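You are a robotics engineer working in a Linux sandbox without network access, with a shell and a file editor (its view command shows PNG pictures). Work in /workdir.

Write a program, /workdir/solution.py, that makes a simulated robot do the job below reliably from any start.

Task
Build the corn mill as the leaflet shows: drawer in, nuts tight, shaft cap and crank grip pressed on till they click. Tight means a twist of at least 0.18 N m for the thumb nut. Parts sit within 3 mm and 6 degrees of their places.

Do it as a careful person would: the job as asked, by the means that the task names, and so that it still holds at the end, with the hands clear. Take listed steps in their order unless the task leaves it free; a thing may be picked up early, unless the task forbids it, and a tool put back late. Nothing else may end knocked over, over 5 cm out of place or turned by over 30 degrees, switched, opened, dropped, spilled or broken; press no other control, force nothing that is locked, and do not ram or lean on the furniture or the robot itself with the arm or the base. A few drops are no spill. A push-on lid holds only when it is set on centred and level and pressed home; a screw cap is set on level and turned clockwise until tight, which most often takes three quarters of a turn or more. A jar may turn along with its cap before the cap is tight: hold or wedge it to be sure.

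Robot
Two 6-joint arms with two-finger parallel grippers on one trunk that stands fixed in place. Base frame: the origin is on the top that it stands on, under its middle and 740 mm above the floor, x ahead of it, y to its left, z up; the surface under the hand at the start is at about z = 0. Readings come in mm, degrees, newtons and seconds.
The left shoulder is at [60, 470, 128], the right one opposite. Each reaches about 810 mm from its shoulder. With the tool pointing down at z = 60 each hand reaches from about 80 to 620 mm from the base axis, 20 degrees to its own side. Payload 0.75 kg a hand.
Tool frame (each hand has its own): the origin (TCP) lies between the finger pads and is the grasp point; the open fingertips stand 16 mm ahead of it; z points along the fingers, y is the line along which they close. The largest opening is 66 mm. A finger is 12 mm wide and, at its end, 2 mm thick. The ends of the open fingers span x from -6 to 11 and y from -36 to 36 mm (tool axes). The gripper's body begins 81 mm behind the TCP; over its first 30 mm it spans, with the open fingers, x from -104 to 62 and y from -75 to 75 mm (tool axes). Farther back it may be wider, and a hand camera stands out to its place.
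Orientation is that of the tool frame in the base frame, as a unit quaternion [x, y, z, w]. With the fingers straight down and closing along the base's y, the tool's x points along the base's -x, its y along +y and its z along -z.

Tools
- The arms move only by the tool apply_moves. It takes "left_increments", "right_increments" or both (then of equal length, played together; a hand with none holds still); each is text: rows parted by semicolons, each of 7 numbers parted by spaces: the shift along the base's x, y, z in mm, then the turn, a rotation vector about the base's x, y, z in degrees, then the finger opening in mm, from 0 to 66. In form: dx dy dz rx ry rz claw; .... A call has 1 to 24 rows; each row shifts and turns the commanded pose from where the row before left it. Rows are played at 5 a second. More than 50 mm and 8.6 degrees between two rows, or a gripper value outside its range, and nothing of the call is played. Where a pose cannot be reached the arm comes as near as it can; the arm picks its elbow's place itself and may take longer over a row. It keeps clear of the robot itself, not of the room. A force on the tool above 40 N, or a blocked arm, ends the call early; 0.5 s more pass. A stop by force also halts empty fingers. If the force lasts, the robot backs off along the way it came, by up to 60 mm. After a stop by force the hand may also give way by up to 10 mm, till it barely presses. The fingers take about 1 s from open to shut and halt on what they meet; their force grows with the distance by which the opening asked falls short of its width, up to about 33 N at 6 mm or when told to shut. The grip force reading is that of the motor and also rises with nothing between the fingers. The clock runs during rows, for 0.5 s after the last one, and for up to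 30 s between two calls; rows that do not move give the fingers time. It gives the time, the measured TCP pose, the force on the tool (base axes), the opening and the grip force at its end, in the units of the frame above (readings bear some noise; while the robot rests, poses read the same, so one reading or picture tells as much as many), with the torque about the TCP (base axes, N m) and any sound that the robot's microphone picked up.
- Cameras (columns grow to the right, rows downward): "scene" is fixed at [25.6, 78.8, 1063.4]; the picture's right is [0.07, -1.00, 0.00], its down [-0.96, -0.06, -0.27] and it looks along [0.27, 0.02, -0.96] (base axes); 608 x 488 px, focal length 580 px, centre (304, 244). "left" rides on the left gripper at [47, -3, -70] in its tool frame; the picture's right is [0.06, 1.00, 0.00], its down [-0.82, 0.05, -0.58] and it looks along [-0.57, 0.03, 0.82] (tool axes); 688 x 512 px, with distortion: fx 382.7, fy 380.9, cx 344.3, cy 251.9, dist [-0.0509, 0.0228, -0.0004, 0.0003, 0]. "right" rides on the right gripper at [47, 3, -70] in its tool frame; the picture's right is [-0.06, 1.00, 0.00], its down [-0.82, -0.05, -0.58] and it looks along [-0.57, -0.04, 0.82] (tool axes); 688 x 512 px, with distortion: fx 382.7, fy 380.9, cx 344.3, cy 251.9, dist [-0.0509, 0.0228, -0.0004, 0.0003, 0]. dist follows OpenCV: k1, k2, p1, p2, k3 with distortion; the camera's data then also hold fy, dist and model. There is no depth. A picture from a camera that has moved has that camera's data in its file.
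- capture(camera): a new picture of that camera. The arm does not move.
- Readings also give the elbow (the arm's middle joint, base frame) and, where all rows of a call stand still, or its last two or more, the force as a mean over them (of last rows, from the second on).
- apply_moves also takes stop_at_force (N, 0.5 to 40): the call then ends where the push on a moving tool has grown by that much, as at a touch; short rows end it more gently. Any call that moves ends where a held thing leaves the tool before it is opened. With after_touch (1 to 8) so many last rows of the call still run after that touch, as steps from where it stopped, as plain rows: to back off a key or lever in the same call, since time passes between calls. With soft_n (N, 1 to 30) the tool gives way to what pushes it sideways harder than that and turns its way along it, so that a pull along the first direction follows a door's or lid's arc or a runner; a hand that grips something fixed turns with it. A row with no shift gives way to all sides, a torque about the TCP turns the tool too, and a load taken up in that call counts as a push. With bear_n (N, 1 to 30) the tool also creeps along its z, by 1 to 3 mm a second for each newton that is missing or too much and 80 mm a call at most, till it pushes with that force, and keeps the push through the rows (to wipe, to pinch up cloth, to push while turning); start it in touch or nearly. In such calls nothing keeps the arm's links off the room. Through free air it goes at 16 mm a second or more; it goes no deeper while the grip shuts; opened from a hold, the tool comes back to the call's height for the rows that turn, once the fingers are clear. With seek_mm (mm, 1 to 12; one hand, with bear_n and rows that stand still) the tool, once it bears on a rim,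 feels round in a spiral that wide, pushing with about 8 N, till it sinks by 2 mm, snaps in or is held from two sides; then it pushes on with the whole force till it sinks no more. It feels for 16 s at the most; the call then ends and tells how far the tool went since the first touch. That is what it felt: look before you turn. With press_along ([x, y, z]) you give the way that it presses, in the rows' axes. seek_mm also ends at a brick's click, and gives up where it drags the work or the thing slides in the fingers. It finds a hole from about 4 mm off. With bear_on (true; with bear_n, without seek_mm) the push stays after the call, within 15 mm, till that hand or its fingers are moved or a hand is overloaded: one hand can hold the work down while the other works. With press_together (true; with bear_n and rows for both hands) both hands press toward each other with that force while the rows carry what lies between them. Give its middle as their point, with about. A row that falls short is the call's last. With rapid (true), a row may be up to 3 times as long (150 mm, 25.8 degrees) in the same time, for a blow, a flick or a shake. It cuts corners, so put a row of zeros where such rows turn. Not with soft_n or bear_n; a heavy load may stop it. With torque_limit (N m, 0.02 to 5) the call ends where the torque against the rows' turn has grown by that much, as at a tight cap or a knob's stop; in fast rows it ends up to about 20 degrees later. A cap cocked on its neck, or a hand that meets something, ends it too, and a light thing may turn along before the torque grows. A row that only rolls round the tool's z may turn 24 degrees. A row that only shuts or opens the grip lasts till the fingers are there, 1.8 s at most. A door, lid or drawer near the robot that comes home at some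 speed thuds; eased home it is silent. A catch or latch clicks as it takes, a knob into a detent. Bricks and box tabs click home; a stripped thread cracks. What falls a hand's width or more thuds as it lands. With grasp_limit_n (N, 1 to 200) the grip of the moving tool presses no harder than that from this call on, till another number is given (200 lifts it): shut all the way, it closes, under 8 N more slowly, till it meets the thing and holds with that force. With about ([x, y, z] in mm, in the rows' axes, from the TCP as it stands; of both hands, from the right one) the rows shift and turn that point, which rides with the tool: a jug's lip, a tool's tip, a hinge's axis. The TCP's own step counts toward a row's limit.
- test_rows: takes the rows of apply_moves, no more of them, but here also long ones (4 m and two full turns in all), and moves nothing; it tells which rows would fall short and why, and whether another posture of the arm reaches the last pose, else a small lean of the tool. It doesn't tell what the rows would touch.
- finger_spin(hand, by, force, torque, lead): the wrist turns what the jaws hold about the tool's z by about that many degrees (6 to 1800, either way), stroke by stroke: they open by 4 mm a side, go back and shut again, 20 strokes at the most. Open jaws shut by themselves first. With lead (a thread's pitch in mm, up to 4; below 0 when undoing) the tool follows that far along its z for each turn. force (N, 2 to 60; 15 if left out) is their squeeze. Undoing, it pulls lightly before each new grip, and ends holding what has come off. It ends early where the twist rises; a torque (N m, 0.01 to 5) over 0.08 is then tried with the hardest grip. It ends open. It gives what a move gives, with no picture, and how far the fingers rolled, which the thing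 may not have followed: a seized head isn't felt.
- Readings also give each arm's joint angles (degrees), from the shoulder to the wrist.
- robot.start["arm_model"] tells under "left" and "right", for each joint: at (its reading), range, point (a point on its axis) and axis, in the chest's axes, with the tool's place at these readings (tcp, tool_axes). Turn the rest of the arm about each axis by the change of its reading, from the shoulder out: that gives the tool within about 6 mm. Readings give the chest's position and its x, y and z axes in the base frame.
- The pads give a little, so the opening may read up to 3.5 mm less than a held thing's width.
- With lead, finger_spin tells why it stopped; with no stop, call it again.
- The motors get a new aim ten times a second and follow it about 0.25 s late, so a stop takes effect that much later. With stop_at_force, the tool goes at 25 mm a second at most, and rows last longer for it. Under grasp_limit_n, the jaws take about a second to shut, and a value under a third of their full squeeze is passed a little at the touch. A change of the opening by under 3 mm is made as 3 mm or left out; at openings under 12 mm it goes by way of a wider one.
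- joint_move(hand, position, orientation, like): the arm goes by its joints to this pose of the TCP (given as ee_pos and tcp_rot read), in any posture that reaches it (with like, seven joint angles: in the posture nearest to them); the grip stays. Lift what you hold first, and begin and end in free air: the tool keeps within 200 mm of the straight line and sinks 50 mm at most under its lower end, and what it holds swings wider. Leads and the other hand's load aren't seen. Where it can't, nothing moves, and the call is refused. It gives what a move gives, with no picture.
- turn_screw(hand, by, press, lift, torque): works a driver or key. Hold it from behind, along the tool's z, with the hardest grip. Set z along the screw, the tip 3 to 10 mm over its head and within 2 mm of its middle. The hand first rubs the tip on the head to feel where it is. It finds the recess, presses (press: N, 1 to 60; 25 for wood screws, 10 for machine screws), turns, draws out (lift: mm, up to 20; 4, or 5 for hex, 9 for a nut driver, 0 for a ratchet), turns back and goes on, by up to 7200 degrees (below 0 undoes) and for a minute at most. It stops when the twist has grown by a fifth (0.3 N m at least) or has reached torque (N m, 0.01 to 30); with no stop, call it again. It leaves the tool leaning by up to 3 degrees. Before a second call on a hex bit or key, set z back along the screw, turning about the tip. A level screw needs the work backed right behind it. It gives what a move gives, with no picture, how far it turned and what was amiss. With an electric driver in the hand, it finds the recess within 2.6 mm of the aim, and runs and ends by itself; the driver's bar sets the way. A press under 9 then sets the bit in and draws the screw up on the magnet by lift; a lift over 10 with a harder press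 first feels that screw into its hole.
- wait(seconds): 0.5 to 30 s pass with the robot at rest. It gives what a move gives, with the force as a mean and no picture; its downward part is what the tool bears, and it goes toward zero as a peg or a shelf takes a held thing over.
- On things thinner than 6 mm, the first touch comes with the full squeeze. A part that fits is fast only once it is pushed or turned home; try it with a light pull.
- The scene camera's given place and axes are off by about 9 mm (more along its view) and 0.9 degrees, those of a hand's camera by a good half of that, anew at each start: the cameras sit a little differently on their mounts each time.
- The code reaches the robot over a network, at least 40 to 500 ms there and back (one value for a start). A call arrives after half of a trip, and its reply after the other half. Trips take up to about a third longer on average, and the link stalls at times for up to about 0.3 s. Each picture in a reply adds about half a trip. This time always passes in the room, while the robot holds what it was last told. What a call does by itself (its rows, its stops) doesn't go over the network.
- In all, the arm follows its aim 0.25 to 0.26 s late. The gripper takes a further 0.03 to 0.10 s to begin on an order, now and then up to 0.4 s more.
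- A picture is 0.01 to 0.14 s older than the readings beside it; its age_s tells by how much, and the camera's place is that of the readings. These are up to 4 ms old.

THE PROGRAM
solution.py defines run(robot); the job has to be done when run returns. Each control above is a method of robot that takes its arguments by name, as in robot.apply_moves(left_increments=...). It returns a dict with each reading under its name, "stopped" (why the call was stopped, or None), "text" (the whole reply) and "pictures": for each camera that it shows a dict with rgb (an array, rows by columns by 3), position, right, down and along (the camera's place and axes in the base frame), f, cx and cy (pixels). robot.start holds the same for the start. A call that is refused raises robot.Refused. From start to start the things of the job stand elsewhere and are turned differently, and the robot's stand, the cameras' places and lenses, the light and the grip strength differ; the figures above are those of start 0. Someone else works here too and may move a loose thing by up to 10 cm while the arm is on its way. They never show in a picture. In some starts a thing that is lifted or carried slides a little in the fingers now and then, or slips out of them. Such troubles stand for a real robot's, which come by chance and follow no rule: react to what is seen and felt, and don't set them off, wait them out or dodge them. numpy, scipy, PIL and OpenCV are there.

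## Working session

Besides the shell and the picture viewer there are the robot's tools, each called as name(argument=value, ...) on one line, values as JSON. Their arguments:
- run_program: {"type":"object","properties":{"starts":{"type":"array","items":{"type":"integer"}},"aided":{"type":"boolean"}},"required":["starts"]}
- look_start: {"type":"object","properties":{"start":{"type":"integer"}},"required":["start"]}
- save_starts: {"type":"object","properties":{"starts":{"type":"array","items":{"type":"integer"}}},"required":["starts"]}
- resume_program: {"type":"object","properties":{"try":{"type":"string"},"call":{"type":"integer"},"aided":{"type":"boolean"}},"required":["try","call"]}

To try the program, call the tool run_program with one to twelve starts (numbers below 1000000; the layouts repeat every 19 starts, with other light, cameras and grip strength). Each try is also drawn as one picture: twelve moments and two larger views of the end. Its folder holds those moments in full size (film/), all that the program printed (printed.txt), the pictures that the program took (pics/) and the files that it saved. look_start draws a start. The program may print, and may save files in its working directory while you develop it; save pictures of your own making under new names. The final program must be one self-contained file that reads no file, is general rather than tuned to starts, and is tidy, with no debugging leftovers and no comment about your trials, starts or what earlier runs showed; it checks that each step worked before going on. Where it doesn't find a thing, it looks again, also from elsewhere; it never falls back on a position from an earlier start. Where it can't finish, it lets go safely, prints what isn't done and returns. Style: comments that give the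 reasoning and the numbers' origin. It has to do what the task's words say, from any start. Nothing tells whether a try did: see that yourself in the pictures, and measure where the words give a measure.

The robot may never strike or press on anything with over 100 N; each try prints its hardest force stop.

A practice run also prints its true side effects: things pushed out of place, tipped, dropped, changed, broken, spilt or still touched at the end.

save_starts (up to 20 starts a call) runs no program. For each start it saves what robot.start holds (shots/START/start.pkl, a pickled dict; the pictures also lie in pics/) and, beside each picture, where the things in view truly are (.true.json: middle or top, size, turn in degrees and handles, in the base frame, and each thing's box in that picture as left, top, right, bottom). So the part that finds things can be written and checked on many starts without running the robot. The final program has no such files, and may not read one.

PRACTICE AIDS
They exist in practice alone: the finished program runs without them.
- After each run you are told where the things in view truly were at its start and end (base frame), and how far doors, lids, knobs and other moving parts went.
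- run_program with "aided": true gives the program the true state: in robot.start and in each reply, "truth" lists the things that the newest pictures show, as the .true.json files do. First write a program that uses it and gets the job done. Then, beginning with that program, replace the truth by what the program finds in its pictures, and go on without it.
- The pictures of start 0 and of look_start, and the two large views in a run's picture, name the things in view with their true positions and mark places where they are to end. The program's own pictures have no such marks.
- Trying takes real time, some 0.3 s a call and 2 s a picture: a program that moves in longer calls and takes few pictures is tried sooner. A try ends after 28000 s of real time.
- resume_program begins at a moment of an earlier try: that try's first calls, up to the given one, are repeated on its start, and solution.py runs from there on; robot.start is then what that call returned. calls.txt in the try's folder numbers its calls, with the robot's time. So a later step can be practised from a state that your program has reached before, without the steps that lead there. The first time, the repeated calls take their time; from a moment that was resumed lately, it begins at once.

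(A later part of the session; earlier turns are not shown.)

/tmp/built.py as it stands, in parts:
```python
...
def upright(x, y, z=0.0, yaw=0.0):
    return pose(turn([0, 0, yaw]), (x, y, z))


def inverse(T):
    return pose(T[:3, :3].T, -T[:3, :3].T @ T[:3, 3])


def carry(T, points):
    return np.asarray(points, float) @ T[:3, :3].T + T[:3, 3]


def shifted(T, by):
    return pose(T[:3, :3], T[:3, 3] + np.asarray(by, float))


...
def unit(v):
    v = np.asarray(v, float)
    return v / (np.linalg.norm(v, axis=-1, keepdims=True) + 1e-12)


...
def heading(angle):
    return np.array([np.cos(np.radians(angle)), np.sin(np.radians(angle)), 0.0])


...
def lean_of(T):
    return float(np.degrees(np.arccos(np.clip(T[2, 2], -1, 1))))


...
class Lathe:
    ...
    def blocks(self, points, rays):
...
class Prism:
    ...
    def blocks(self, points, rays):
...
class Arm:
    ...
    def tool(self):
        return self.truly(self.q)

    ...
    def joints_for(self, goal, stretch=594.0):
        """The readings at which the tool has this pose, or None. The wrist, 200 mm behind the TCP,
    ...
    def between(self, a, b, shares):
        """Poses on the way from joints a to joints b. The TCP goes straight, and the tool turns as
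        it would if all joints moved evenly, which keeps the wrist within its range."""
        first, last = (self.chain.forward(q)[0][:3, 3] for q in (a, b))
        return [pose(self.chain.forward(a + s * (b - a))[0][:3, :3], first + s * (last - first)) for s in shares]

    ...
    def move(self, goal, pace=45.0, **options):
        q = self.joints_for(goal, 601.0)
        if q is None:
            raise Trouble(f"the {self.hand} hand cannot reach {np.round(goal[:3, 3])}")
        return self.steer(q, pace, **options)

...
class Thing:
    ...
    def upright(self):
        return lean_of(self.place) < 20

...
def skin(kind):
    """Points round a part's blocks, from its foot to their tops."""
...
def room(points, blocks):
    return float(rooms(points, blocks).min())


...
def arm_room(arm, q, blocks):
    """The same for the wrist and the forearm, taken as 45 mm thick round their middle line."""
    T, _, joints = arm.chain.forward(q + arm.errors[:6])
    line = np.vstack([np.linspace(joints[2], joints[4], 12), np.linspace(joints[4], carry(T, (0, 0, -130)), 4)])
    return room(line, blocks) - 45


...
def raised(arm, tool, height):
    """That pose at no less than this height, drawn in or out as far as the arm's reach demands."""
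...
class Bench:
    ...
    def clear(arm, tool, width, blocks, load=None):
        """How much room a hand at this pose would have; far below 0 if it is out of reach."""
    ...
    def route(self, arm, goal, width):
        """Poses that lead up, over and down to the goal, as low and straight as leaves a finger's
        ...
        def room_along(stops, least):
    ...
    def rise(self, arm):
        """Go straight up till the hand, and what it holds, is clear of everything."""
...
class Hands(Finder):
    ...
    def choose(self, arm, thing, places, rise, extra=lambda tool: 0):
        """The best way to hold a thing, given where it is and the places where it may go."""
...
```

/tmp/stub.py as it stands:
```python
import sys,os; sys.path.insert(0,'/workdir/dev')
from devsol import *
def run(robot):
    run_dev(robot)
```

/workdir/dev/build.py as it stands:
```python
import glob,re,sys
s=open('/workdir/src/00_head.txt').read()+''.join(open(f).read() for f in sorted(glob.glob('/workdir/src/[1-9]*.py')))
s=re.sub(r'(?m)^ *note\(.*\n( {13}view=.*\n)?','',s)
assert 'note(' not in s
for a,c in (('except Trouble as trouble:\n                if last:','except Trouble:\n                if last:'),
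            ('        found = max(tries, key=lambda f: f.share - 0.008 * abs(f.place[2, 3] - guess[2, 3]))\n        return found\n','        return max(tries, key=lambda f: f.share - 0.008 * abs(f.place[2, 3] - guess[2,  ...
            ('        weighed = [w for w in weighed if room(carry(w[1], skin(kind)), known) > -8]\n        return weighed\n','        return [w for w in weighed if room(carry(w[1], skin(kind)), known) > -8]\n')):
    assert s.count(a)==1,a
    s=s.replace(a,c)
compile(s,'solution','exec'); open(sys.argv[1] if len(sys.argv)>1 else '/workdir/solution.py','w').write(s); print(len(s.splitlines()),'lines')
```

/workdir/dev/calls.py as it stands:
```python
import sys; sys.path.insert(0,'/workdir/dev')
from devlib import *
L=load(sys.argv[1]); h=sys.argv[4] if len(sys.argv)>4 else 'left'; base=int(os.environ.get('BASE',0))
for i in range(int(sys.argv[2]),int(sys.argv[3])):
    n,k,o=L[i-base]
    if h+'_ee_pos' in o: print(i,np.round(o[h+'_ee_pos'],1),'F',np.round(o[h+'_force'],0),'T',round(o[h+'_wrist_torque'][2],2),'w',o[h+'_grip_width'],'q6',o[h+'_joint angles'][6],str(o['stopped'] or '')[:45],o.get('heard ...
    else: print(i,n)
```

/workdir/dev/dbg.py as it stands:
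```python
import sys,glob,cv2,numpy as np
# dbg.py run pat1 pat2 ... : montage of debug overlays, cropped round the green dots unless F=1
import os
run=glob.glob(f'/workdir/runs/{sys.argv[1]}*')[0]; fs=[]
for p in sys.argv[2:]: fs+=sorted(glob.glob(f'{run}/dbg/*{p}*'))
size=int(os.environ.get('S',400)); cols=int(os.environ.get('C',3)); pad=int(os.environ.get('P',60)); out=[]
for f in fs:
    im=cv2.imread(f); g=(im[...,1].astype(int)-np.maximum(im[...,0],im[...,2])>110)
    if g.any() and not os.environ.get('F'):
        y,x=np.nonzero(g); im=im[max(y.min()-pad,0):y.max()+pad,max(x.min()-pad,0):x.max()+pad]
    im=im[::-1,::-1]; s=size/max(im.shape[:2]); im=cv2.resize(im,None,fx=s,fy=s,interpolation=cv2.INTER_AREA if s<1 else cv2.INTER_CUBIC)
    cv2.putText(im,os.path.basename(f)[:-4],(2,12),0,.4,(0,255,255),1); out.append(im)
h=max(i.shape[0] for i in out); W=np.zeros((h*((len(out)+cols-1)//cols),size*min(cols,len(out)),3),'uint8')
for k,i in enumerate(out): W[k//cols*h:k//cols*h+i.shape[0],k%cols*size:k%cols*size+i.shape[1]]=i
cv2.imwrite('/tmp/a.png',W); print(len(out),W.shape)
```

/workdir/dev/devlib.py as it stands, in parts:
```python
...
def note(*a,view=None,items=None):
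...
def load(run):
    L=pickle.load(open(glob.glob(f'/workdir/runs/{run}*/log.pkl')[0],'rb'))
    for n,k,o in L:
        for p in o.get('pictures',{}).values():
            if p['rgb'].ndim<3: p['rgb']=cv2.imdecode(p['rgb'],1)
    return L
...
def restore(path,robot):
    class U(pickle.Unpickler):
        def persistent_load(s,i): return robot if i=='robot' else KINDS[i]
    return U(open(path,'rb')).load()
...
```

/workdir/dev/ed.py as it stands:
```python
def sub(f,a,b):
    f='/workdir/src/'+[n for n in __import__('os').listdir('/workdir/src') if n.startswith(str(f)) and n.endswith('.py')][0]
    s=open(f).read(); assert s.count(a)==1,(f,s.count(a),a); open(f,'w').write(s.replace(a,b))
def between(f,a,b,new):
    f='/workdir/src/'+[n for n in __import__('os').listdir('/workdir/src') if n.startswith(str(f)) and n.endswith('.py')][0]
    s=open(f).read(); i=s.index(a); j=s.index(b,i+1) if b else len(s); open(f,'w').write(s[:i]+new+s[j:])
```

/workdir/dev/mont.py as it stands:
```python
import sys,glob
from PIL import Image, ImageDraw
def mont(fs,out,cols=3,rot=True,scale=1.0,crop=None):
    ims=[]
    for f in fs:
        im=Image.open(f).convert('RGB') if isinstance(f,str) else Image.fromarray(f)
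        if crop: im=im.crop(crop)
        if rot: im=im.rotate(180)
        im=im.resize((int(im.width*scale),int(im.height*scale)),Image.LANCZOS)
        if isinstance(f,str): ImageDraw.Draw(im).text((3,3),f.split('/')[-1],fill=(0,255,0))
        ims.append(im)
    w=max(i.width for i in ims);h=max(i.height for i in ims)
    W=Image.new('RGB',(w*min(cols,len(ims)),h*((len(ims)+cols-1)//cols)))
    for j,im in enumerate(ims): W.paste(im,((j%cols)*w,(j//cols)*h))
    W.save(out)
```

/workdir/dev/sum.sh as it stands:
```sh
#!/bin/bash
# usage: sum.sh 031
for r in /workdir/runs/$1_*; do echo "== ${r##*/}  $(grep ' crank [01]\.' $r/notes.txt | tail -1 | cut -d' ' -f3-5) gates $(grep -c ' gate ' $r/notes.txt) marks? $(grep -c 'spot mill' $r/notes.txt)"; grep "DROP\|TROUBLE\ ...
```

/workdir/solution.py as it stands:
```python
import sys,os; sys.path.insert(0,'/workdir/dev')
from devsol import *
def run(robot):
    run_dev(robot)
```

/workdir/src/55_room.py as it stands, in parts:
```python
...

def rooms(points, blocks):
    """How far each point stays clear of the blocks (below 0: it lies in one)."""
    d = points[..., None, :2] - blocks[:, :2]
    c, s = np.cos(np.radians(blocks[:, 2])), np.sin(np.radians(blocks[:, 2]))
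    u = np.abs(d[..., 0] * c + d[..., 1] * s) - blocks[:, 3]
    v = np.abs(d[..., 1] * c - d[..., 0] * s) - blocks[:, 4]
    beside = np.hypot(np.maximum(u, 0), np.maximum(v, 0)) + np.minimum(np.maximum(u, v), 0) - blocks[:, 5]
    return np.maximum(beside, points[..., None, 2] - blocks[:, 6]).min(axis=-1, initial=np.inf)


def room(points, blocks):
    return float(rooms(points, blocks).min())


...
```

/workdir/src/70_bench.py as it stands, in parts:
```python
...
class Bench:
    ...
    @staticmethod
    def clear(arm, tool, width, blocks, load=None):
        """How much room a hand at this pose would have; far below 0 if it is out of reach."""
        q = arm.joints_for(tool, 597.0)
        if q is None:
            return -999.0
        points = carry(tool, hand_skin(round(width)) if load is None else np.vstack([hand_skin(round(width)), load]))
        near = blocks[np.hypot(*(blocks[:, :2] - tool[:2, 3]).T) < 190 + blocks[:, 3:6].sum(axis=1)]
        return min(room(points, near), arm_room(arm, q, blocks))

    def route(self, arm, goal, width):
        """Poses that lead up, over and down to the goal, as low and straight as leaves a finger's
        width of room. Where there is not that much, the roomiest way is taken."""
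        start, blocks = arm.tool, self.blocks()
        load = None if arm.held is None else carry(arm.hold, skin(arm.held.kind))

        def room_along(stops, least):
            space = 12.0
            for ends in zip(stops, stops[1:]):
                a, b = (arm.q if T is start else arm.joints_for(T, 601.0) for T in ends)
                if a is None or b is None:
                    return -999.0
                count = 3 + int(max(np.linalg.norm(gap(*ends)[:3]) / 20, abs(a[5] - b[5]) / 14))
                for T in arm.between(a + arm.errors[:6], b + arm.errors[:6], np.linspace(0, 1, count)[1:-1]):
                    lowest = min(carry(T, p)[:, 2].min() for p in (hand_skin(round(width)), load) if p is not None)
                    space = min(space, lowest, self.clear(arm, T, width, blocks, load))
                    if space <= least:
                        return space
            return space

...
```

```bash
cd /workdir; dev/sum.sh 039 | grep -v "^$" | cut -c1-120 | head -50; awk '/STEP 3/{p=1} p' runs/039_start99/notes.txt | grep -v -E " (detect|still|mill|spot) " | cut -c1-140 | head -60
```

```text
== 039_start81  0.74 45 -29.48 gates 21 marks? 2
== 039_start82  0.80 55 -30.17 gates 18 marks? 2
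94 TROUBLE the drawer slipped out of the left hand
743 TROUBLE the thumb nut slipped out of the left hand
752 righting thumb nut left 90.89 [24.7] [180.0 35.0 53.0 92.0]
763 TROUBLE the thumb nut slipped out of the left hand
== 039_start83  0.84 53 -29.79 gates 17 marks? 2
== 039_start84  0.79 51 -30.78 gates 17 marks? 4
90 TROUBLE the mill is not seen after sliding it
== 039_start85  0.68 43 -31.12 gates 18 marks? 2
390 TROUBLE the right hand cannot reach [283.   3.  83.]
404 TROUBLE the pillar is no longer where it was
413 righting pillar right 71.84 [15.8] [93.2 43.0 50.2 0.0]
607 TROUBLE the thumb nut is no longer where it was
== 039_start86  0.63 34 -30.82 gates 16 marks? 2
948 TROUBLE the crank is no longer where it was
== 039_start87  0.83 47 -30.58 gates 19 marks? 2
191 seat 12.42 [0.0 0.0] [-0.3 -3.6 18.3]
197 seat 11.89 [1.1 0.5] [-0.2 -1.1 23.1]
201 seat 11.80 [-0.5 1.1] [1.4 -1.3 19.5]
206 seat 11.93 [-1.1 -0.5] [1.3 -0.1 17.5]
212 seat 11.63 [0.5 -1.1] [-2.5 2.9 22.4]
217 seat 11.80 [1.6 1.8] [0.8 -4.1 19.4]
== 039_start99   gates 7 marks? 2
423 TROUBLE the hopper is not seen between the fingers
480 seat 19.30 [0.0 0.0] [-3.3 2.0 26.7]
487 seat 17.20 [1.1 0.5] [-3.2 3.8 32.5]
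491 seat 16.99 [-0.5 1.1] [-2.0 5.8 29.9]
495 seat 17.49 [-1.1 -0.5] [-2.1 6.0 31.4]
501 seat 18.79 [0.5 -1.1] [-1.2 5.0 34.1]
518 TROUBLE the hopper is not seen on its seat
617 TROUBLE these are not found on the table: hopper
718 TROUBLE these are not found on the table: hopper
817 TROUBLE these are not found on the table: hopper
916 TROUBLE these are not found on the table: hopper
916 EXC devlib.Trouble: these are not found on the table: hopper
222 ## STEP 3 set the spring on
225 sight spring 0.68 42 [-1.3 0.0 -0.0 -0.0 -0.0 -0.0] 0.92
235 held spring 0.85 42 14.90 [-0.7 -0.0 0.0 -0.0 0.0 -0.0]
239 put 0.50 [-0.6 -1.5 10.0]
245 sight spring 0.76 49 [0.9 1.1 -0.1 -0.0 -0.0 0.0] 0.91
254 held spring 0.82 41 14.90 [-0.2 0.2 0.2 0.0 -0.2 0.0]
256 over [0.2 0.3 -0.5 0.1 -0.0 0.1]
260 gate 104.00 [0.0 0.0] 0.81 [1.5 -1.7 5.5]
267 seat 2.18 [0.0 0.0] [-0.4 4.2 21.4]
271 fitted spring 0.88 39 [-0.2 -0.4 0.6 -0.3 0.1 -0.0]
271 == STATE 3 set the spring on 271 t None
271 ## STEP 4 set the burr shaft on
275 sight burr shaft 0.74 81 [-0.4 -0.5 -0.0 0.1 -0.1 0.0] 0.87
286 held burr shaft 0.65 71 8.30 [0.3 0.3 0.0 -0.2 -0.1 0.0]
290 put 2.14 [4.6 10.1 1.6]
296 sight burr shaft 0.71 86 [-0.5 -0.5 0.0 0.0 -0.1 0.0] 0.98
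306 held burr shaft 0.80 90 8.30 [-0.2 0.4 0.0 -0.2 -0.2 0.0]
313 over [-0.6 -0.6 0.4 -0.2 0.2 -0.2]
318 gate 104.00 [0.0 0.0] 0.35 [3.4 -13.5 3.1]
320 seat 0.94 [0.0 0.0] [0.9 -1.3 4.1]
324 fitted burr shaft 0.78 93 [0.1 0.3 -0.6 -0.0 0.1 0.0]
324 == STATE 4 set the burr shaft on 324 t None
324 ## STEP 5 set the ring burr on
328 sight ring burr 0.68 145 [-0.8 -0.4 -0.1 0.0 -0.2 0.0] 0.97
340 held ring burr 0.57 120 46.10 [-0.4 0.3 0.1 0.2 -0.5 0.0]
345 put 0.08 [4.1 8.1 12.6]
351 sight ring burr 0.68 151 [0.3 -0.2 -0.1 -0.0 -0.1 0.0] 0.65
363 held ring burr 0.64 137 46.10 [1.0 0.6 4.4 -1.6 1.9 0.1]
364 over [0.2 -0.4 -0.2 0.3 0.2 0.1]
369 gate 216.00 [0.0 0.0] -0.70 [2.7 -14.1 3.4]
371 held ring burr 0.69 135 46.10 [-0.1 -0.1 0.1 0.1 -0.2 -0.0]
378 over [0.2 1.0 -1.5 0.4 0.1 0.1]
383 gate 117 [0.0 0.0] 0.14 [0.6 -1.3 2.6]
388 seat 0.71 [0.0 0.0] [-0.3 -1.8 3.5]
392 fitted ring burr 0.71 107 [-0.5 -0.6 -0.6 -0.2 0.2 0.0]
392 == STATE 5 set the ring burr on 392 t None
392 ## STEP 6 set the hopper on
396 sight hopper 0.83 240 [0.1 0.9 0.0 0.0 -0.0 0.0] 0.99
407 held hopper 0.63 173 5.00 [0.7 2.4 1.3 -0.9 1.1 -0.2]
414 over [0.7 -0.9 0.7 -0.2 -0.3 -0.0]
421 gate 216.00 [0.0 0.0] -1.76 [-1.6 4.9 6.4]
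423 held hopper 0.26 76 19.10 [0.9 5.1 -0.0 -0.1 2.9 -2.0]
423 TROUBLE the hopper is not seen between the fingers
428 held hopper 0.27 75 5.40 [1.0 0.2 -0.1 -0.2 1.4 -0.4]
433 put 1.03 [2.5 -4.2 22.9]
438 sight hopper 0.80 220 [-8.8 7.8 0.1 0.0 0.1 -0.0] 0.99
451 held hopper 0.87 232 4.30 [-0.3 1.9 0.2 -1.4 0.5 -0.3]
455 over [-0.3 -0.8 0.0 0.2 -0.1 -0.0]
459 gate 216.00 [0.0 0.0] -0.53 [0.5 -0.2 5.2]
461 held hopper 0.85 218 4.30 [-0.0 -0.1 -0.1 0.1 -0.1 0.0]
468 over [0.9 -0.6 0.3 -0.1 -0.1 -0.1]
476 gate 116 [0.0 0.0] 1.11 [-1.0 3.0 26.6]
480 seat 19.30 [0.0 0.0] [-3.3 2.0 26.7]
487 seat 17.20 [1.1 0.5] [-3.2 3.8 32.5]
491 seat 16.99 [-0.5 1.1] [-2.0 5.8 29.9]
495 seat 17.49 [-1.1 -0.5] [-2.1 6.0 31.4]
501 seat 18.79 [0.5 -1.1] [-1.2 5.0 34.1]
506 seat 20.94 [1.6 1.8] [-2.3 3.0 23.5]
511 fitted hopper 0.27 69 [-0.0 0.1 1.1 -0.9 -0.1 -0.0]
514 fitted hopper 0.22 45 [0.0 -0.3 3.6 -0.2 -0.8 0.0]
```

```bash
cd /workdir; S=560 C=3 F=1 python3 dev/dbg.py 039_start99 0407_*held 0423_*held 0428_*held 0451_*held 0461_*held 0511_*fitted; python3 dev/calls.py 039_start99 408 428 | cut -c1-110
```

```text
6 (834, 1680, 3)
408 [128.3 145.7 279.2] F [-2.  4. -4.] T -0.14 w 6.1 q6 80.6  
409 [129.8 144.5 278.5] F [-5. 14. -3.] T -0.13 w 6.1 q6 81.1  
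410 [130.4 145.6 279.1] F [-2.  3. -6.] T -0.07 w 6.1 q6 81.0  
411 [131.8 146.3 280.3] F [-3.  2. -4.] T -0.13 w 6.1 q6 80.3  
412 [132.8 144.9 280. ] F [-3.  6.  4.] T -0.11 w 6.1 q6 80.5  
413 [132.9 144.7 279.6] F [-2.  7.  1.] T -0.12 w 6.1 q6 80.8  
414 [132.5 144.8 279.6] F [-1.  4.  5.] T -0.13 w 5.9 q6 80.9  
415 [132.2 145.5 279.6] F [-0. -6.  3.] T -0.05 w 5.9 q6 81.0  
416 [132.3 144.6 276.2] F [-2.  5.  6.] T -0.06 w 5.9 q6 81.0  
417 [131.6 145.7 275.9] F [ 1. -4.  5.] T -0.1 w 5.9 q6 81.3  
418 [131.8 144.5 272.1] F [-2.  3.  8.] T -0.03 w 5.8 q6 81.4  
419 [131.9 144.4 269.9] F [-1.  3.  9.] T -0.04 w 5.4 q6 81.4  
420 [131.4 146.2 269.3] F [ 1. -4.  7.] T -0.07 w 5.2 q6 81.5  
421 [131.3 145.3 266.1] F [-2.  5.  6.] T -0.06 w 4.9 q6 81.2  
422 [131.6 144.  195.7] F [-2.  7. 14.] T -0.05 w 19.1 q6 80.2  
423 capture
424 [134.3 144.8 299.8] F [-1.  2. -8.] T -0.02 w 5.4 q6 81.8  
425 [119.  320.4 306. ] F [ 2. -6.  3.] T 0.03 w 5.4 q6 0.1  
426 [182.5 288.8 290.7] F [-6.  6. -8.] T 0.03 w 5.4 q6 -81.3  
427 [184.  294.   78.2] F [ 1. -1.  4.] T -0.08 w 5.4 q6 -85.8  
```

View /tmp/a.png

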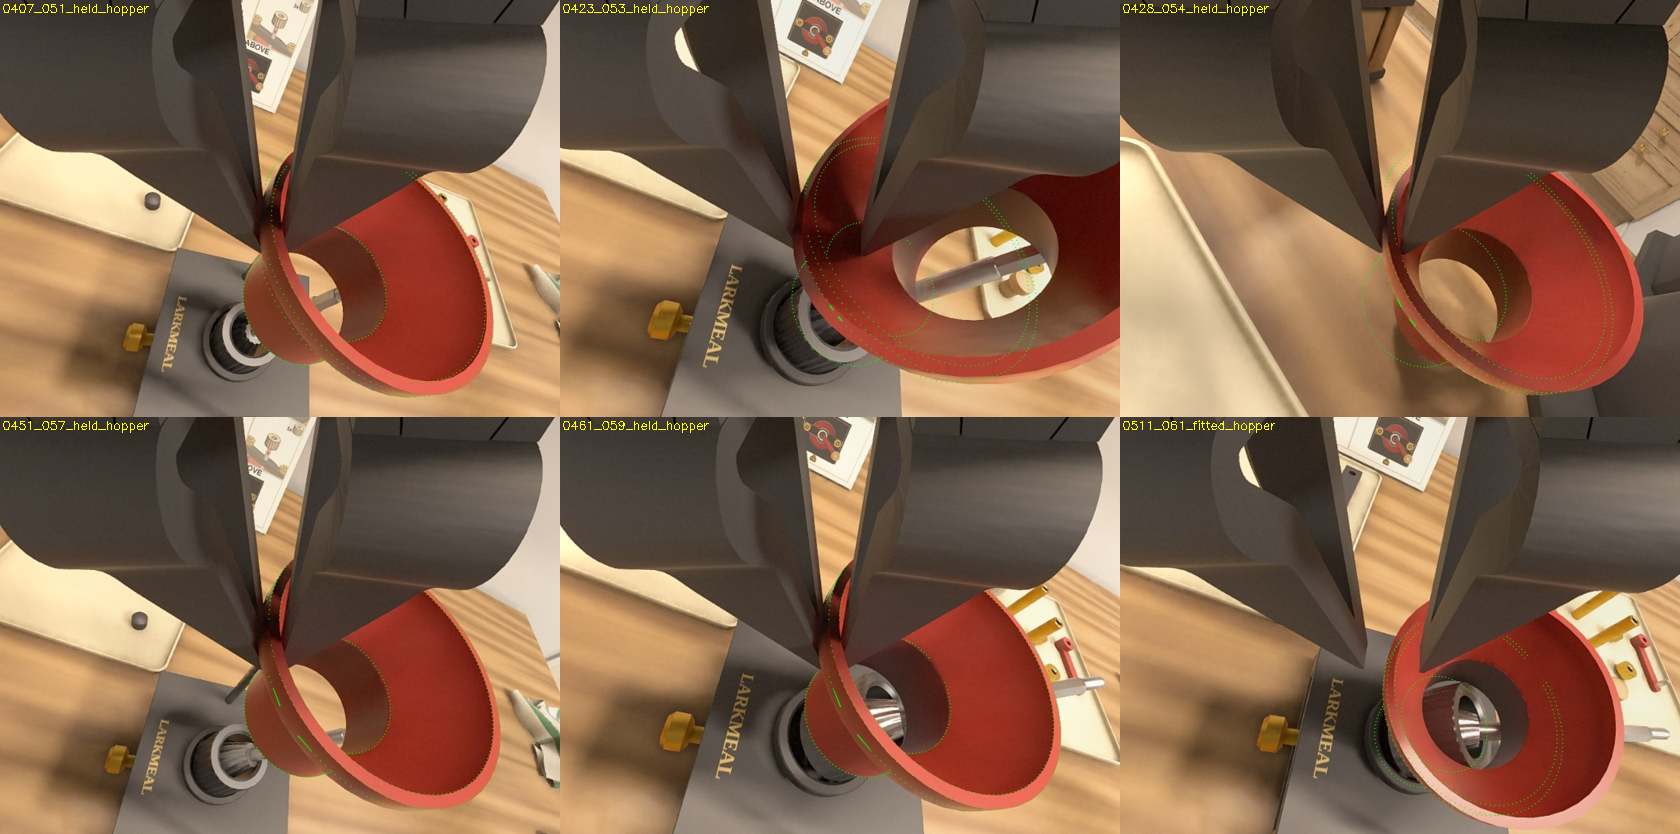

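```bash
cd /workdir; S=560 C=3 F=1 python3 dev/dbg.py 039_start99 0371_*held 0392_*fitted 0407_*mill; python3 dev/calls.py 039_start99 386 409 | cut -c1-110; python3 - <<'EOF'
import sys; sys.path.insert(0,'/workdir/dev')
from devlib import *
L=load('039_start99')
for i in (404,405,406):
    n,k,o=L[i]
    if 'left_increments' in k:
        r=np.array([x.split() for x in k['left_increments'].split(';')],float); print(i,len(r),r[:,:6].sum(0))
EOF
```

```text
3 (417, 1680, 3)
386 [134.6 105.  152.6] F [ 0. -2.  3.] T 0.03 w 46.1 q6 38.0  
387 [135.  104.5 151.6] F [1. 0. 2.] T 0.0 w 46.1 q6 38.0  
388 [134.8 104.9 149.2] F [-0. -2.  4.] T 0.04 w 46.1 q6 38.0  
389 [134.6 104.4 149. ] F [ 0. -1. -4.] T -0.04 w 46.1 q6 37.6  
390 [135.  104.4 149.3] F [ 1. -0. -3.] T 0.0 w 58.1 q6 37.7  
391 [134.6 104.4 182.2] F [ 0. -0. -7.] T -0.03 w 58.1 q6 37.9  
392 capture
393 [135.  103.9 253.1] F [-1. -1. -6.] T -0.04 w 58.1 q6 38.1  
394 [195.5 279.3 257.9] F [ 5. -7.  2.] T 0.0 w 66.1 q6 -81.8  
395 [190.9 282.5  89.6] F [ 2. -2.  5.] T -0.03 w 66.1 q6 -84.0  
396 capture
397 [190.4 283.   88.4] F [ 0. -1.  2.] T 0.02 w 22.7 q6 -84.0  
398 [190.6 283.5  87.9] F [ 4. -7. -1.] T -0.01 w 22.7 q6 -84.3  
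399 [184.  291.6  62. ] F [ 2. -1.  6.] T -0.05 w 22.7 q6 -84.9  
400 [183.8 292.   58.7] F [ 1. -1.  4.] T -0.09 w 22.7 q6 -84.6  
401 [183.1 291.1  59.1] F [ 7. -9. -2.] T -0.04 w 22.7 q6 -84.3  
402 [182.7 291.   59.3] F [ 4. -5.  0.] T -0.05 w 5.0 q6 -84.6  
403 [181.2 293.7  81.1] F [-0.  1. -9.] T 0.06 w 4.9 q6 -84.4  
404 [182.6 291.6 288.7] F [-4.  5. -8.] T 0.04 w 4.9 q6 -81.9  
405 [120.  320.6 293. ] F [ 4. -4.  6.] T -0.03 w 4.9 q6 -1.5  
406 [125.  149.2 274. ] F [-2. 14.  0.] T -0.03 w 5.0 q6 80.5  
407 capture
408 [128.3 145.7 279.2] F [-2.  4. -4.] T -0.14 w 6.1 q6 80.6  
404 11 [ -2.18   0.55 206.52  -0.15   0.21   0.49]
405 15 [-62.48  30.29  -0.35  -8.63 -20.23  68.74]
406 15 [   6.95 -177.52  -13.42  -20.57    9.37   67.81]
```

View /tmp/a.png

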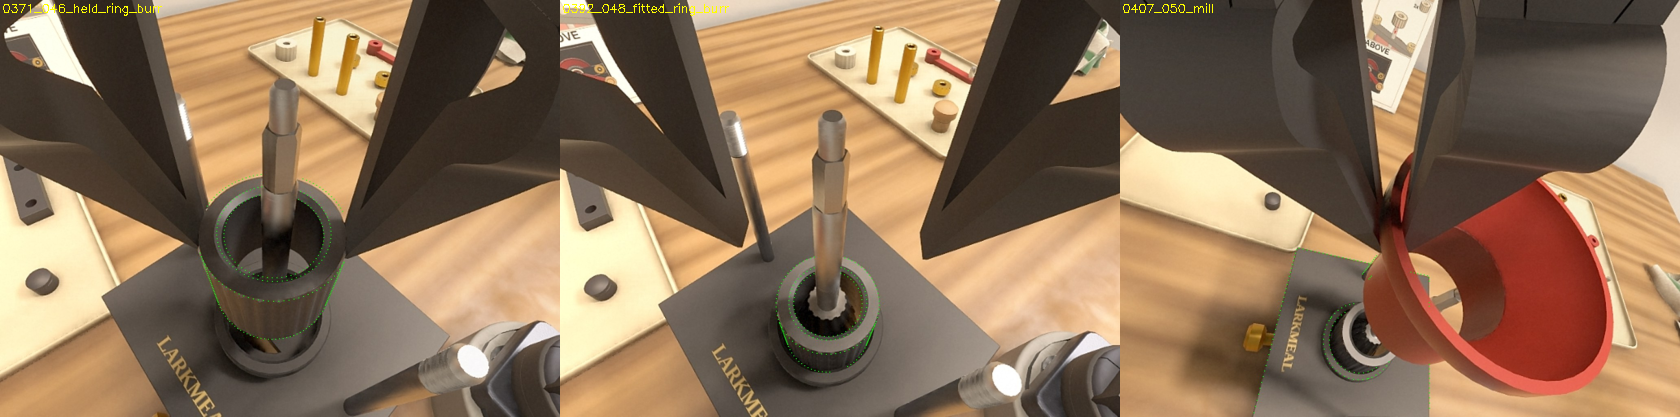

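```bash
cd /workdir; awk '$1>=372 && $1<=413' runs/039_start85/notes.txt | grep -v -E " (detect|still) " | cut -c1-120; python3 dev/calls.py 039_start85 383 400 right | cut -c1-70; echo; awk '$1>=172 && $1<=226' runs/039_start87/notes.txt | grep -v -E " (detect|still|seat) " | cut -c1-120; echo; awk '$1>=86 && $1<=100' runs/039_start84/notes.txt | cut -c1-120
```

```text
375 mill 0.88 49 [-0.1 -0.6 -0.1 0.0 -0.1 0.3]
375 fitted hopper 0.73 172 [-0.2 0.0 -0.1 -0.0 0.1 -0.0]
375 == STATE 6 set the hopper on 375 t None
375 ## STEP 7 set the first pillar on
379 sight pillar 0.60 67 [-0.3 -0.0 0.1 -0.1 -0.0 -0.0] 0.37
390 held pillar 0.64 66 15.10 [-30.3 -3.9 -4.1 1.4 -21.8 -3.8]
390 TROUBLE the right hand cannot reach [283.   3.  83.]
392 held pillar 0.71 74 15.10 [-2.4 -0.9 -1.0 0.8 -1.4 0.3]
397 put -4.30 [-2.2 -8.9 0.4]
404 sight pillar 0.03 3 [3.3 17.0 0.0 -0.0 0.0 0.0] 0.08
404 TROUBLE the pillar is no longer where it was
413 righting pillar right 71.84 [15.8] [93.2 43.0 50.2 0.0]
383 [ 360.6 -116.4   81.3] F [-2. -2.  2.] T 0.01 w 33.6 q6 1.1  
384 [ 359.4 -117.2   81. ] F [ 9. 10. -2.] T -0.07 w 33.6 q6 1.0  
385 [ 359.6 -117.4   81.2] F [4. 5. 0.] T -0.03 w 15.1 q6 0.9  
386 [ 358.  -118.9  101.2] F [ 1.  0. -8.] T 0.06 w 15.1 q6 1.1  
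387 [ 357.  -119.9  121.9] F [ 1. -1. -8.] T 0.07 w 15.1 q6 1.1  
388 [287.7  -5.5 122.4] F [ -7. -13.  -3.] T -0.02 w 15.1 q6 0.3  
389 [289.1  -1.2  94.1] F [1. 1. 4.] T -0.01 w 15.1 q6 0.1  
390 capture
391 [283.2  -6.9  94. ] F [-3. -9. -1.] T -0.04 w 15.1 q6 -76.4  
392 capture
393 [285.1  -5.4  85.4] F [2. 6. 2.] T -0.1 w 15.1 q6 -76.1  
394 [284.9  -5.8  83.2] F [ 6. 19. -1.] T -0.12 w 15.1 q6 -75.6  
395 [284.6  -6.6  81.1] F [ 6. 21.  0.] T -0.1 w 15.1 q6 -75.6  
396 [284.5  -7.8  78.3] F [-2. -2.  1.] T 0.09 w 15.1 q6 -75.2  
397 [284.8  -7.9  76.4] F [-2. -9.  0.] T -0.04 w 15.1 q6 -75.2  
398 [285.1  -7.8  76.2] F [ 4. 13.  2.] T -0.11 w 15.1 q6 -75.3  
399 [285.2  -7.4  76.1] F [ 4. 13.  2.] T -0.15 w 27.2 q6 -75.3  

175 gate 104.00 [0.0 0.0] 3.14 [1.4 -2.3 16.1]
177 mill 0.80 168 [0.0 0.9 -0.3 0.2 -0.1 0.2]
177 held spring 0.65 34 15.00 [-0.4 -0.4 -0.1 -0.0 -0.0 0.0]
180 over [-0.4 0.0 0.4 0.0 -0.0 -0.1]
188 gate 104.00 [0.0 0.0] 1.51 [0.9 -3.5 18.4]
222 mill 0.78 180 [0.2 0.5 -0.1 0.1 -0.2 0.2]
222 fitted spring 0.76 32 [0.2 0.3 -1.6 -0.3 0.8 0.0]
222 == STATE 3 set the spring on 222 t None
222 ## STEP 4 set the burr shaft on
226 sight burr shaft 0.72 96 [-1.1 -3.1 0.0 -0.0 -0.1 -0.0] 1.00

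90 turned 20.00
90 mill 0.31 105 [16.8 -10.0 0.1 0.0 -0.0 -11.2]
90 TROUBLE the mill is not seen after sliding it
92 spot mill 0.97 334
94 spot mill 0.95 333
94 gold 0.14
96 mill 0.96 330 [-0.3 -0.3 -0.4 0.1 -0.1 -0.0]
98 mill 0.95 312 [-0.0 0.3 -0.3 0.0 0.1 -0.0]
100 mill 0.95 308 [0.2 -0.5 0.6 0.1 0.0 0.0]
100 stand [148.4 77.9]
```

```bash
cd /workdir/dev; cat > /tmp/e9.py <<'EOF'
import sys; sys.path.insert(0,'/workdir/dev')
from ed import *
sub(55,'''def rooms(points, blocks):
    """How far each point stays clear of the blocks (below 0: it lies in one)."""''',
'''def rooms(points, blocks, above=1.0):
    """How far each point stays clear of the blocks (below 0: it lies in one). Room over their
    tops is counted `above` times."""''')
sub(55,"np.maximum(beside, points[..., None, 2] - blocks[:, 6])","np.maximum(beside, above * (points[..., None, 2] - blocks[:, 6]))")
sub(55,'''def room(points, blocks):
    return float(rooms(points, blocks).min())''','''def room(points, blocks, above=1.0):
    return float(rooms(points, blocks, above).min())''')
sub(70,"def clear(arm, tool, width, blocks, load=None):","def clear(arm, tool, width, blocks, load=None, above=1.0):")
sub(70,"return min(room(points, near), arm_room(arm, q, blocks))","return min(room(points, near, above), arm_room(arm, q, blocks))")
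sub(70,'''        width of room. Where there is not that much, the roomiest way is taken."""''',
'''        width of room, and twice that underneath, since the hand may sag by a centimetre on a long
        move. Where there is not that much, the roomiest way is taken."""''')
sub(70,"space = min(space, lowest, self.clear(arm, T, width, blocks, load))","space = min(space, lowest / 2, self.clear(arm, T, width, blocks, load, 0.5))")
EOF
python3 /tmp/e9.py
cat > /tmp/t3.py <<'EOF'
# how far under the planned height does the hand end on long sideways moves?
import sys; sys.path.insert(0,'/workdir/dev')
from devlib import *
out=[]
for r in ('039_start99','039_start81','039_start85'):
    L=pickle.load(open(f'/workdir/runs/{r}/log.pkl','rb')); last={h:np.array(L[0][2][h+'_ee_pos']) for h in ('left','right')}
    for n,k,o in L[1:]:
        for h in last:
            if h+'_increments' in k:
                d=np.array([x.split() for x in k[h+'_increments'].split(';')],float)[:,:3].sum(0); m=np.array(o[h+'_ee_pos'])-last[h]
                if np.hypot(*d[:2])>60: out.append(m[2]-d[2])
            if h+'_ee_pos' in o: last[h]=np.array(o[h+'_ee_pos'])
print(len(out),np.percentile(out,[0,1,5,25,50,75,95,100]))
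class D: pass
job=restore('/workdir/runs/039_start99/state_392.pkl',D()); arm=job.left; hopper=job.parts[4]
seat=at(0,86); places=[job.mill.place@seat@upright(0,0,0,y) for y in np.arange(0,360,15)]
hold,place=job.choose(arm,hopper,places,140); arm.held,arm.hold=hopper,inverse(hold)
arm.q=arm.joints_for(shifted(hopper.place@hold,24*UP)); goal=shifted(place,140*UP)@hold
t=time.time(); print(goal[:3,3],[T[:3,3] for T in job.route(arm,goal,5)],time.time()-t)
EOF
OMP_NUM_THREADS=1 python3 /tmp/t3.py
```

```text
482 [-9.47 -5.91 -4.34 -2.05  0.05  4.17 12.87 20.73]
[127.25 144.8  284.89] [array([180.39, 285.41, 291.06]), array([115.85, 318.38, 291.8 ]), array([127.25, 144.8 , 291.06])] 2.008268356323242
```

```bash
cd /workdir/dev; cat > /tmp/t4.py <<'EOF'
import sys; sys.path.insert(0,'/workdir/dev')
from devlib import *
class D: pass
job=restore('/workdir/runs/039_start99/state_392.pkl',D()); arm=job.left; hopper=job.parts[4]
seat=at(0,86); places=[job.mill.place@seat@upright(0,0,0,y) for y in np.arange(0,360,15)]
hold,place=job.choose(arm,hopper,places,140); arm.held,arm.hold=hopper,inverse(hold)
arm.q=arm.joints_for(shifted(hopper.place@hold,24*UP)); goal=shifted(place,140*UP)@hold
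load=carry(arm.hold,skin(HOPPER)); blocks=job.blocks()
for h in (291,307,323,339):
    try: S=[raised(arm,T,h) for T in (arm.tool,goal)]
    except Trouble as e: print(h,e); continue
    a,b=(arm.joints_for(T,601.)+arm.errors[:6] for T in S)
    P=arm.between(a,b,np.linspace(0,1,14))
    print(h,[T[:3,3].round() for T in S]); print('  room',np.round([job.clear(arm,T,5,blocks,load,.5) for T in P])); print('  foot',np.round([carry(T,load)[:,2].min() for T in P]), np.round([180-lean_of(T) for T in P]))
EOF
OMP_NUM_THREADS=1 python3 /tmp/t4.py
```

```text
291 [array([180., 285., 291.]), array([127., 145., 291.])]
  room [67. 68. 68. 69. 69. 65. 50. 41. 28. 15.  2.  7. 21. 24.]
  foot [232. 226. 221. 216. 213. 210. 209. 209. 210. 212. 216. 220. 226. 232.] [22. 19. 16. 12.  9.  6.  4.  4.  6.  9. 12. 16. 19. 22.]
307 the left hand cannot rise to 307 mm
323 the left hand cannot rise to 323 mm
339 the left hand cannot rise to 339 mm
```

```bash
cd /workdir/dev; grep -n "raised(" ../src/*.py | cut -c1-120; cat > /tmp/e10.py <<'EOF'
import sys; sys.path.insert(0,'/workdir/dev')
from ed import *
between(70,"def raised(arm, tool, height):","class Bench:",'''def raised(arm, tool, height):
    """That pose at no less than this height, drawn in or out as far as the arm's reach demands; or None."""
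    if height <= tool[2, 3]:
        return tool
    inward = unit((arm.shoulder - tool[:3, 3]) * (1, 1, 0))
    ups = (shifted(tool, (height - tool[2, 3]) * UP + back * inward) for back in (0, 10, 20, 30, 45, 60, -20, -40, -70))
    return next((up for up in ups if arm.joints_for(up) is not None), None)


def ways(arm, start, goal):
    """Poses that lead from over a start to over a goal: first straight across and ever higher,
    then swerving. On its way a turning hand may lean and dip what it holds, so last come ways on
    which it has finished turning 130 mm short of the goal, clear of the mill's deck."""
    levels = [[start, goal]]
    for height in np.arange(min(start[2, 3], goal[2, 3]), 400, 16):
        ends = [raised(arm, T, height) for T in (start, goal)]
        if any(T is not None for T in ends):
            levels.append([below if T is None else T for T, below in zip(ends, levels[-1])])
            yield levels[-1]
    for swerve, (first, last) in itertools.product((-110, 110, 220), levels[1:]):
        ends = [arm.q if T is start else arm.joints_for(T, 601.0) for T in (first, last)]
        if all(q is not None for q in ends):
            middle = arm.between(*(q + arm.errors[:6] for q in ends), [0.5])[0]
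            yield [first, shifted(middle, swerve * unit((middle[:3, 3] - arm.shoulder) * (1, 1, 0))), last]
    for (first, last), side in itertools.product(levels[:-4:-1], range(0, 360, 45)):
        yield [first, shifted(last, 130 * heading(side)), last]


''')
between(70,"        best = (1.0, None)\n        for swerve","    def rise(self, arm):",'''        best = (0.5, None)
        for stops in ways(arm, start, goal):
            space = room_along(stops, best[0])
            if space > best[0]:
                best = (space, stops)
            if space >= 12:
                break
        note("route", best[0], best[1] and len(best[1]), arm.held and arm.held.kind.name, start[:3, 3], goal[:3, 3]) if best[0] < 12 else None
        return best[1]

''')
EOF
python3 /tmp/e10.py; cat > /tmp/t5.py <<'EOF'
import sys; sys.path.insert(0,'/workdir/dev')
from devlib import *
class D: pass
job=restore('/workdir/runs/039_start99/state_392.pkl',D()); arm=job.left; hopper=job.parts[4]
seat=at(0,86); places=[job.mill.place@seat@upright(0,0,0,y) for y in np.arange(0,360,15)]
hold,place=job.choose(arm,hopper,places,140); arm.held,arm.hold=hopper,inverse(hold)
arm.q=arm.joints_for(shifted(hopper.place@hold,24*UP)); goal=shifted(place,140*UP)@hold
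t=time.time(); print(goal[:3,3],[T[:3,3] for T in job.route(arm,goal,5)],time.time()-t)
for h in (291,299,307,323): print(h,[None if T is None else T[:3,3].round() for T in (raised(arm,T,h) for T in (arm.tool,goal))])
print(arm.chain.range.T, arm.joints_for(goal))
EOF
OMP_NUM_THREADS=1 python3 /tmp/t5.py
```

```text
../src/70_bench.py:11:def raised(arm, tool, height):
../src/70_bench.py:87:                    stops = [raised(arm, T, height) for T in (start, goal)]
[127.25 144.8  284.89] [array([180.39, 285.41, 291.06]), array([127.25, 144.8 , 323.06])] 0.618793249130249
291 [array([180., 285., 291.]), array([127., 145., 291.])]
299 [array([180., 285., 299.]), array([127., 145., 299.])]
307 [None, array([127., 145., 307.])]
323 [None, array([127., 145., 323.])]
[[-175. -104.    2. -175. -105. -175.]
 [ 175.   70.  178.  175.  126.  175.]] [ 75.93 -19.09 102.01   2.51  75.18  79.58]
```

```bash
cd /workdir; python3 dev/build.py /tmp/built.py; python3 dev/unused.py /tmp/built.py | cut -c1-100; cmp solution.py /tmp/stub.py; rm -rf /tmp/src_before11; cp -r src /tmp/src_before11
```

```text
2669 lines
unused arg blocks rays 229
longest 120 >130: 0 >120: 0
['    """The places where a picture best shows a shape: its edges are tried, in each of the poses,',
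triple blank 0
```

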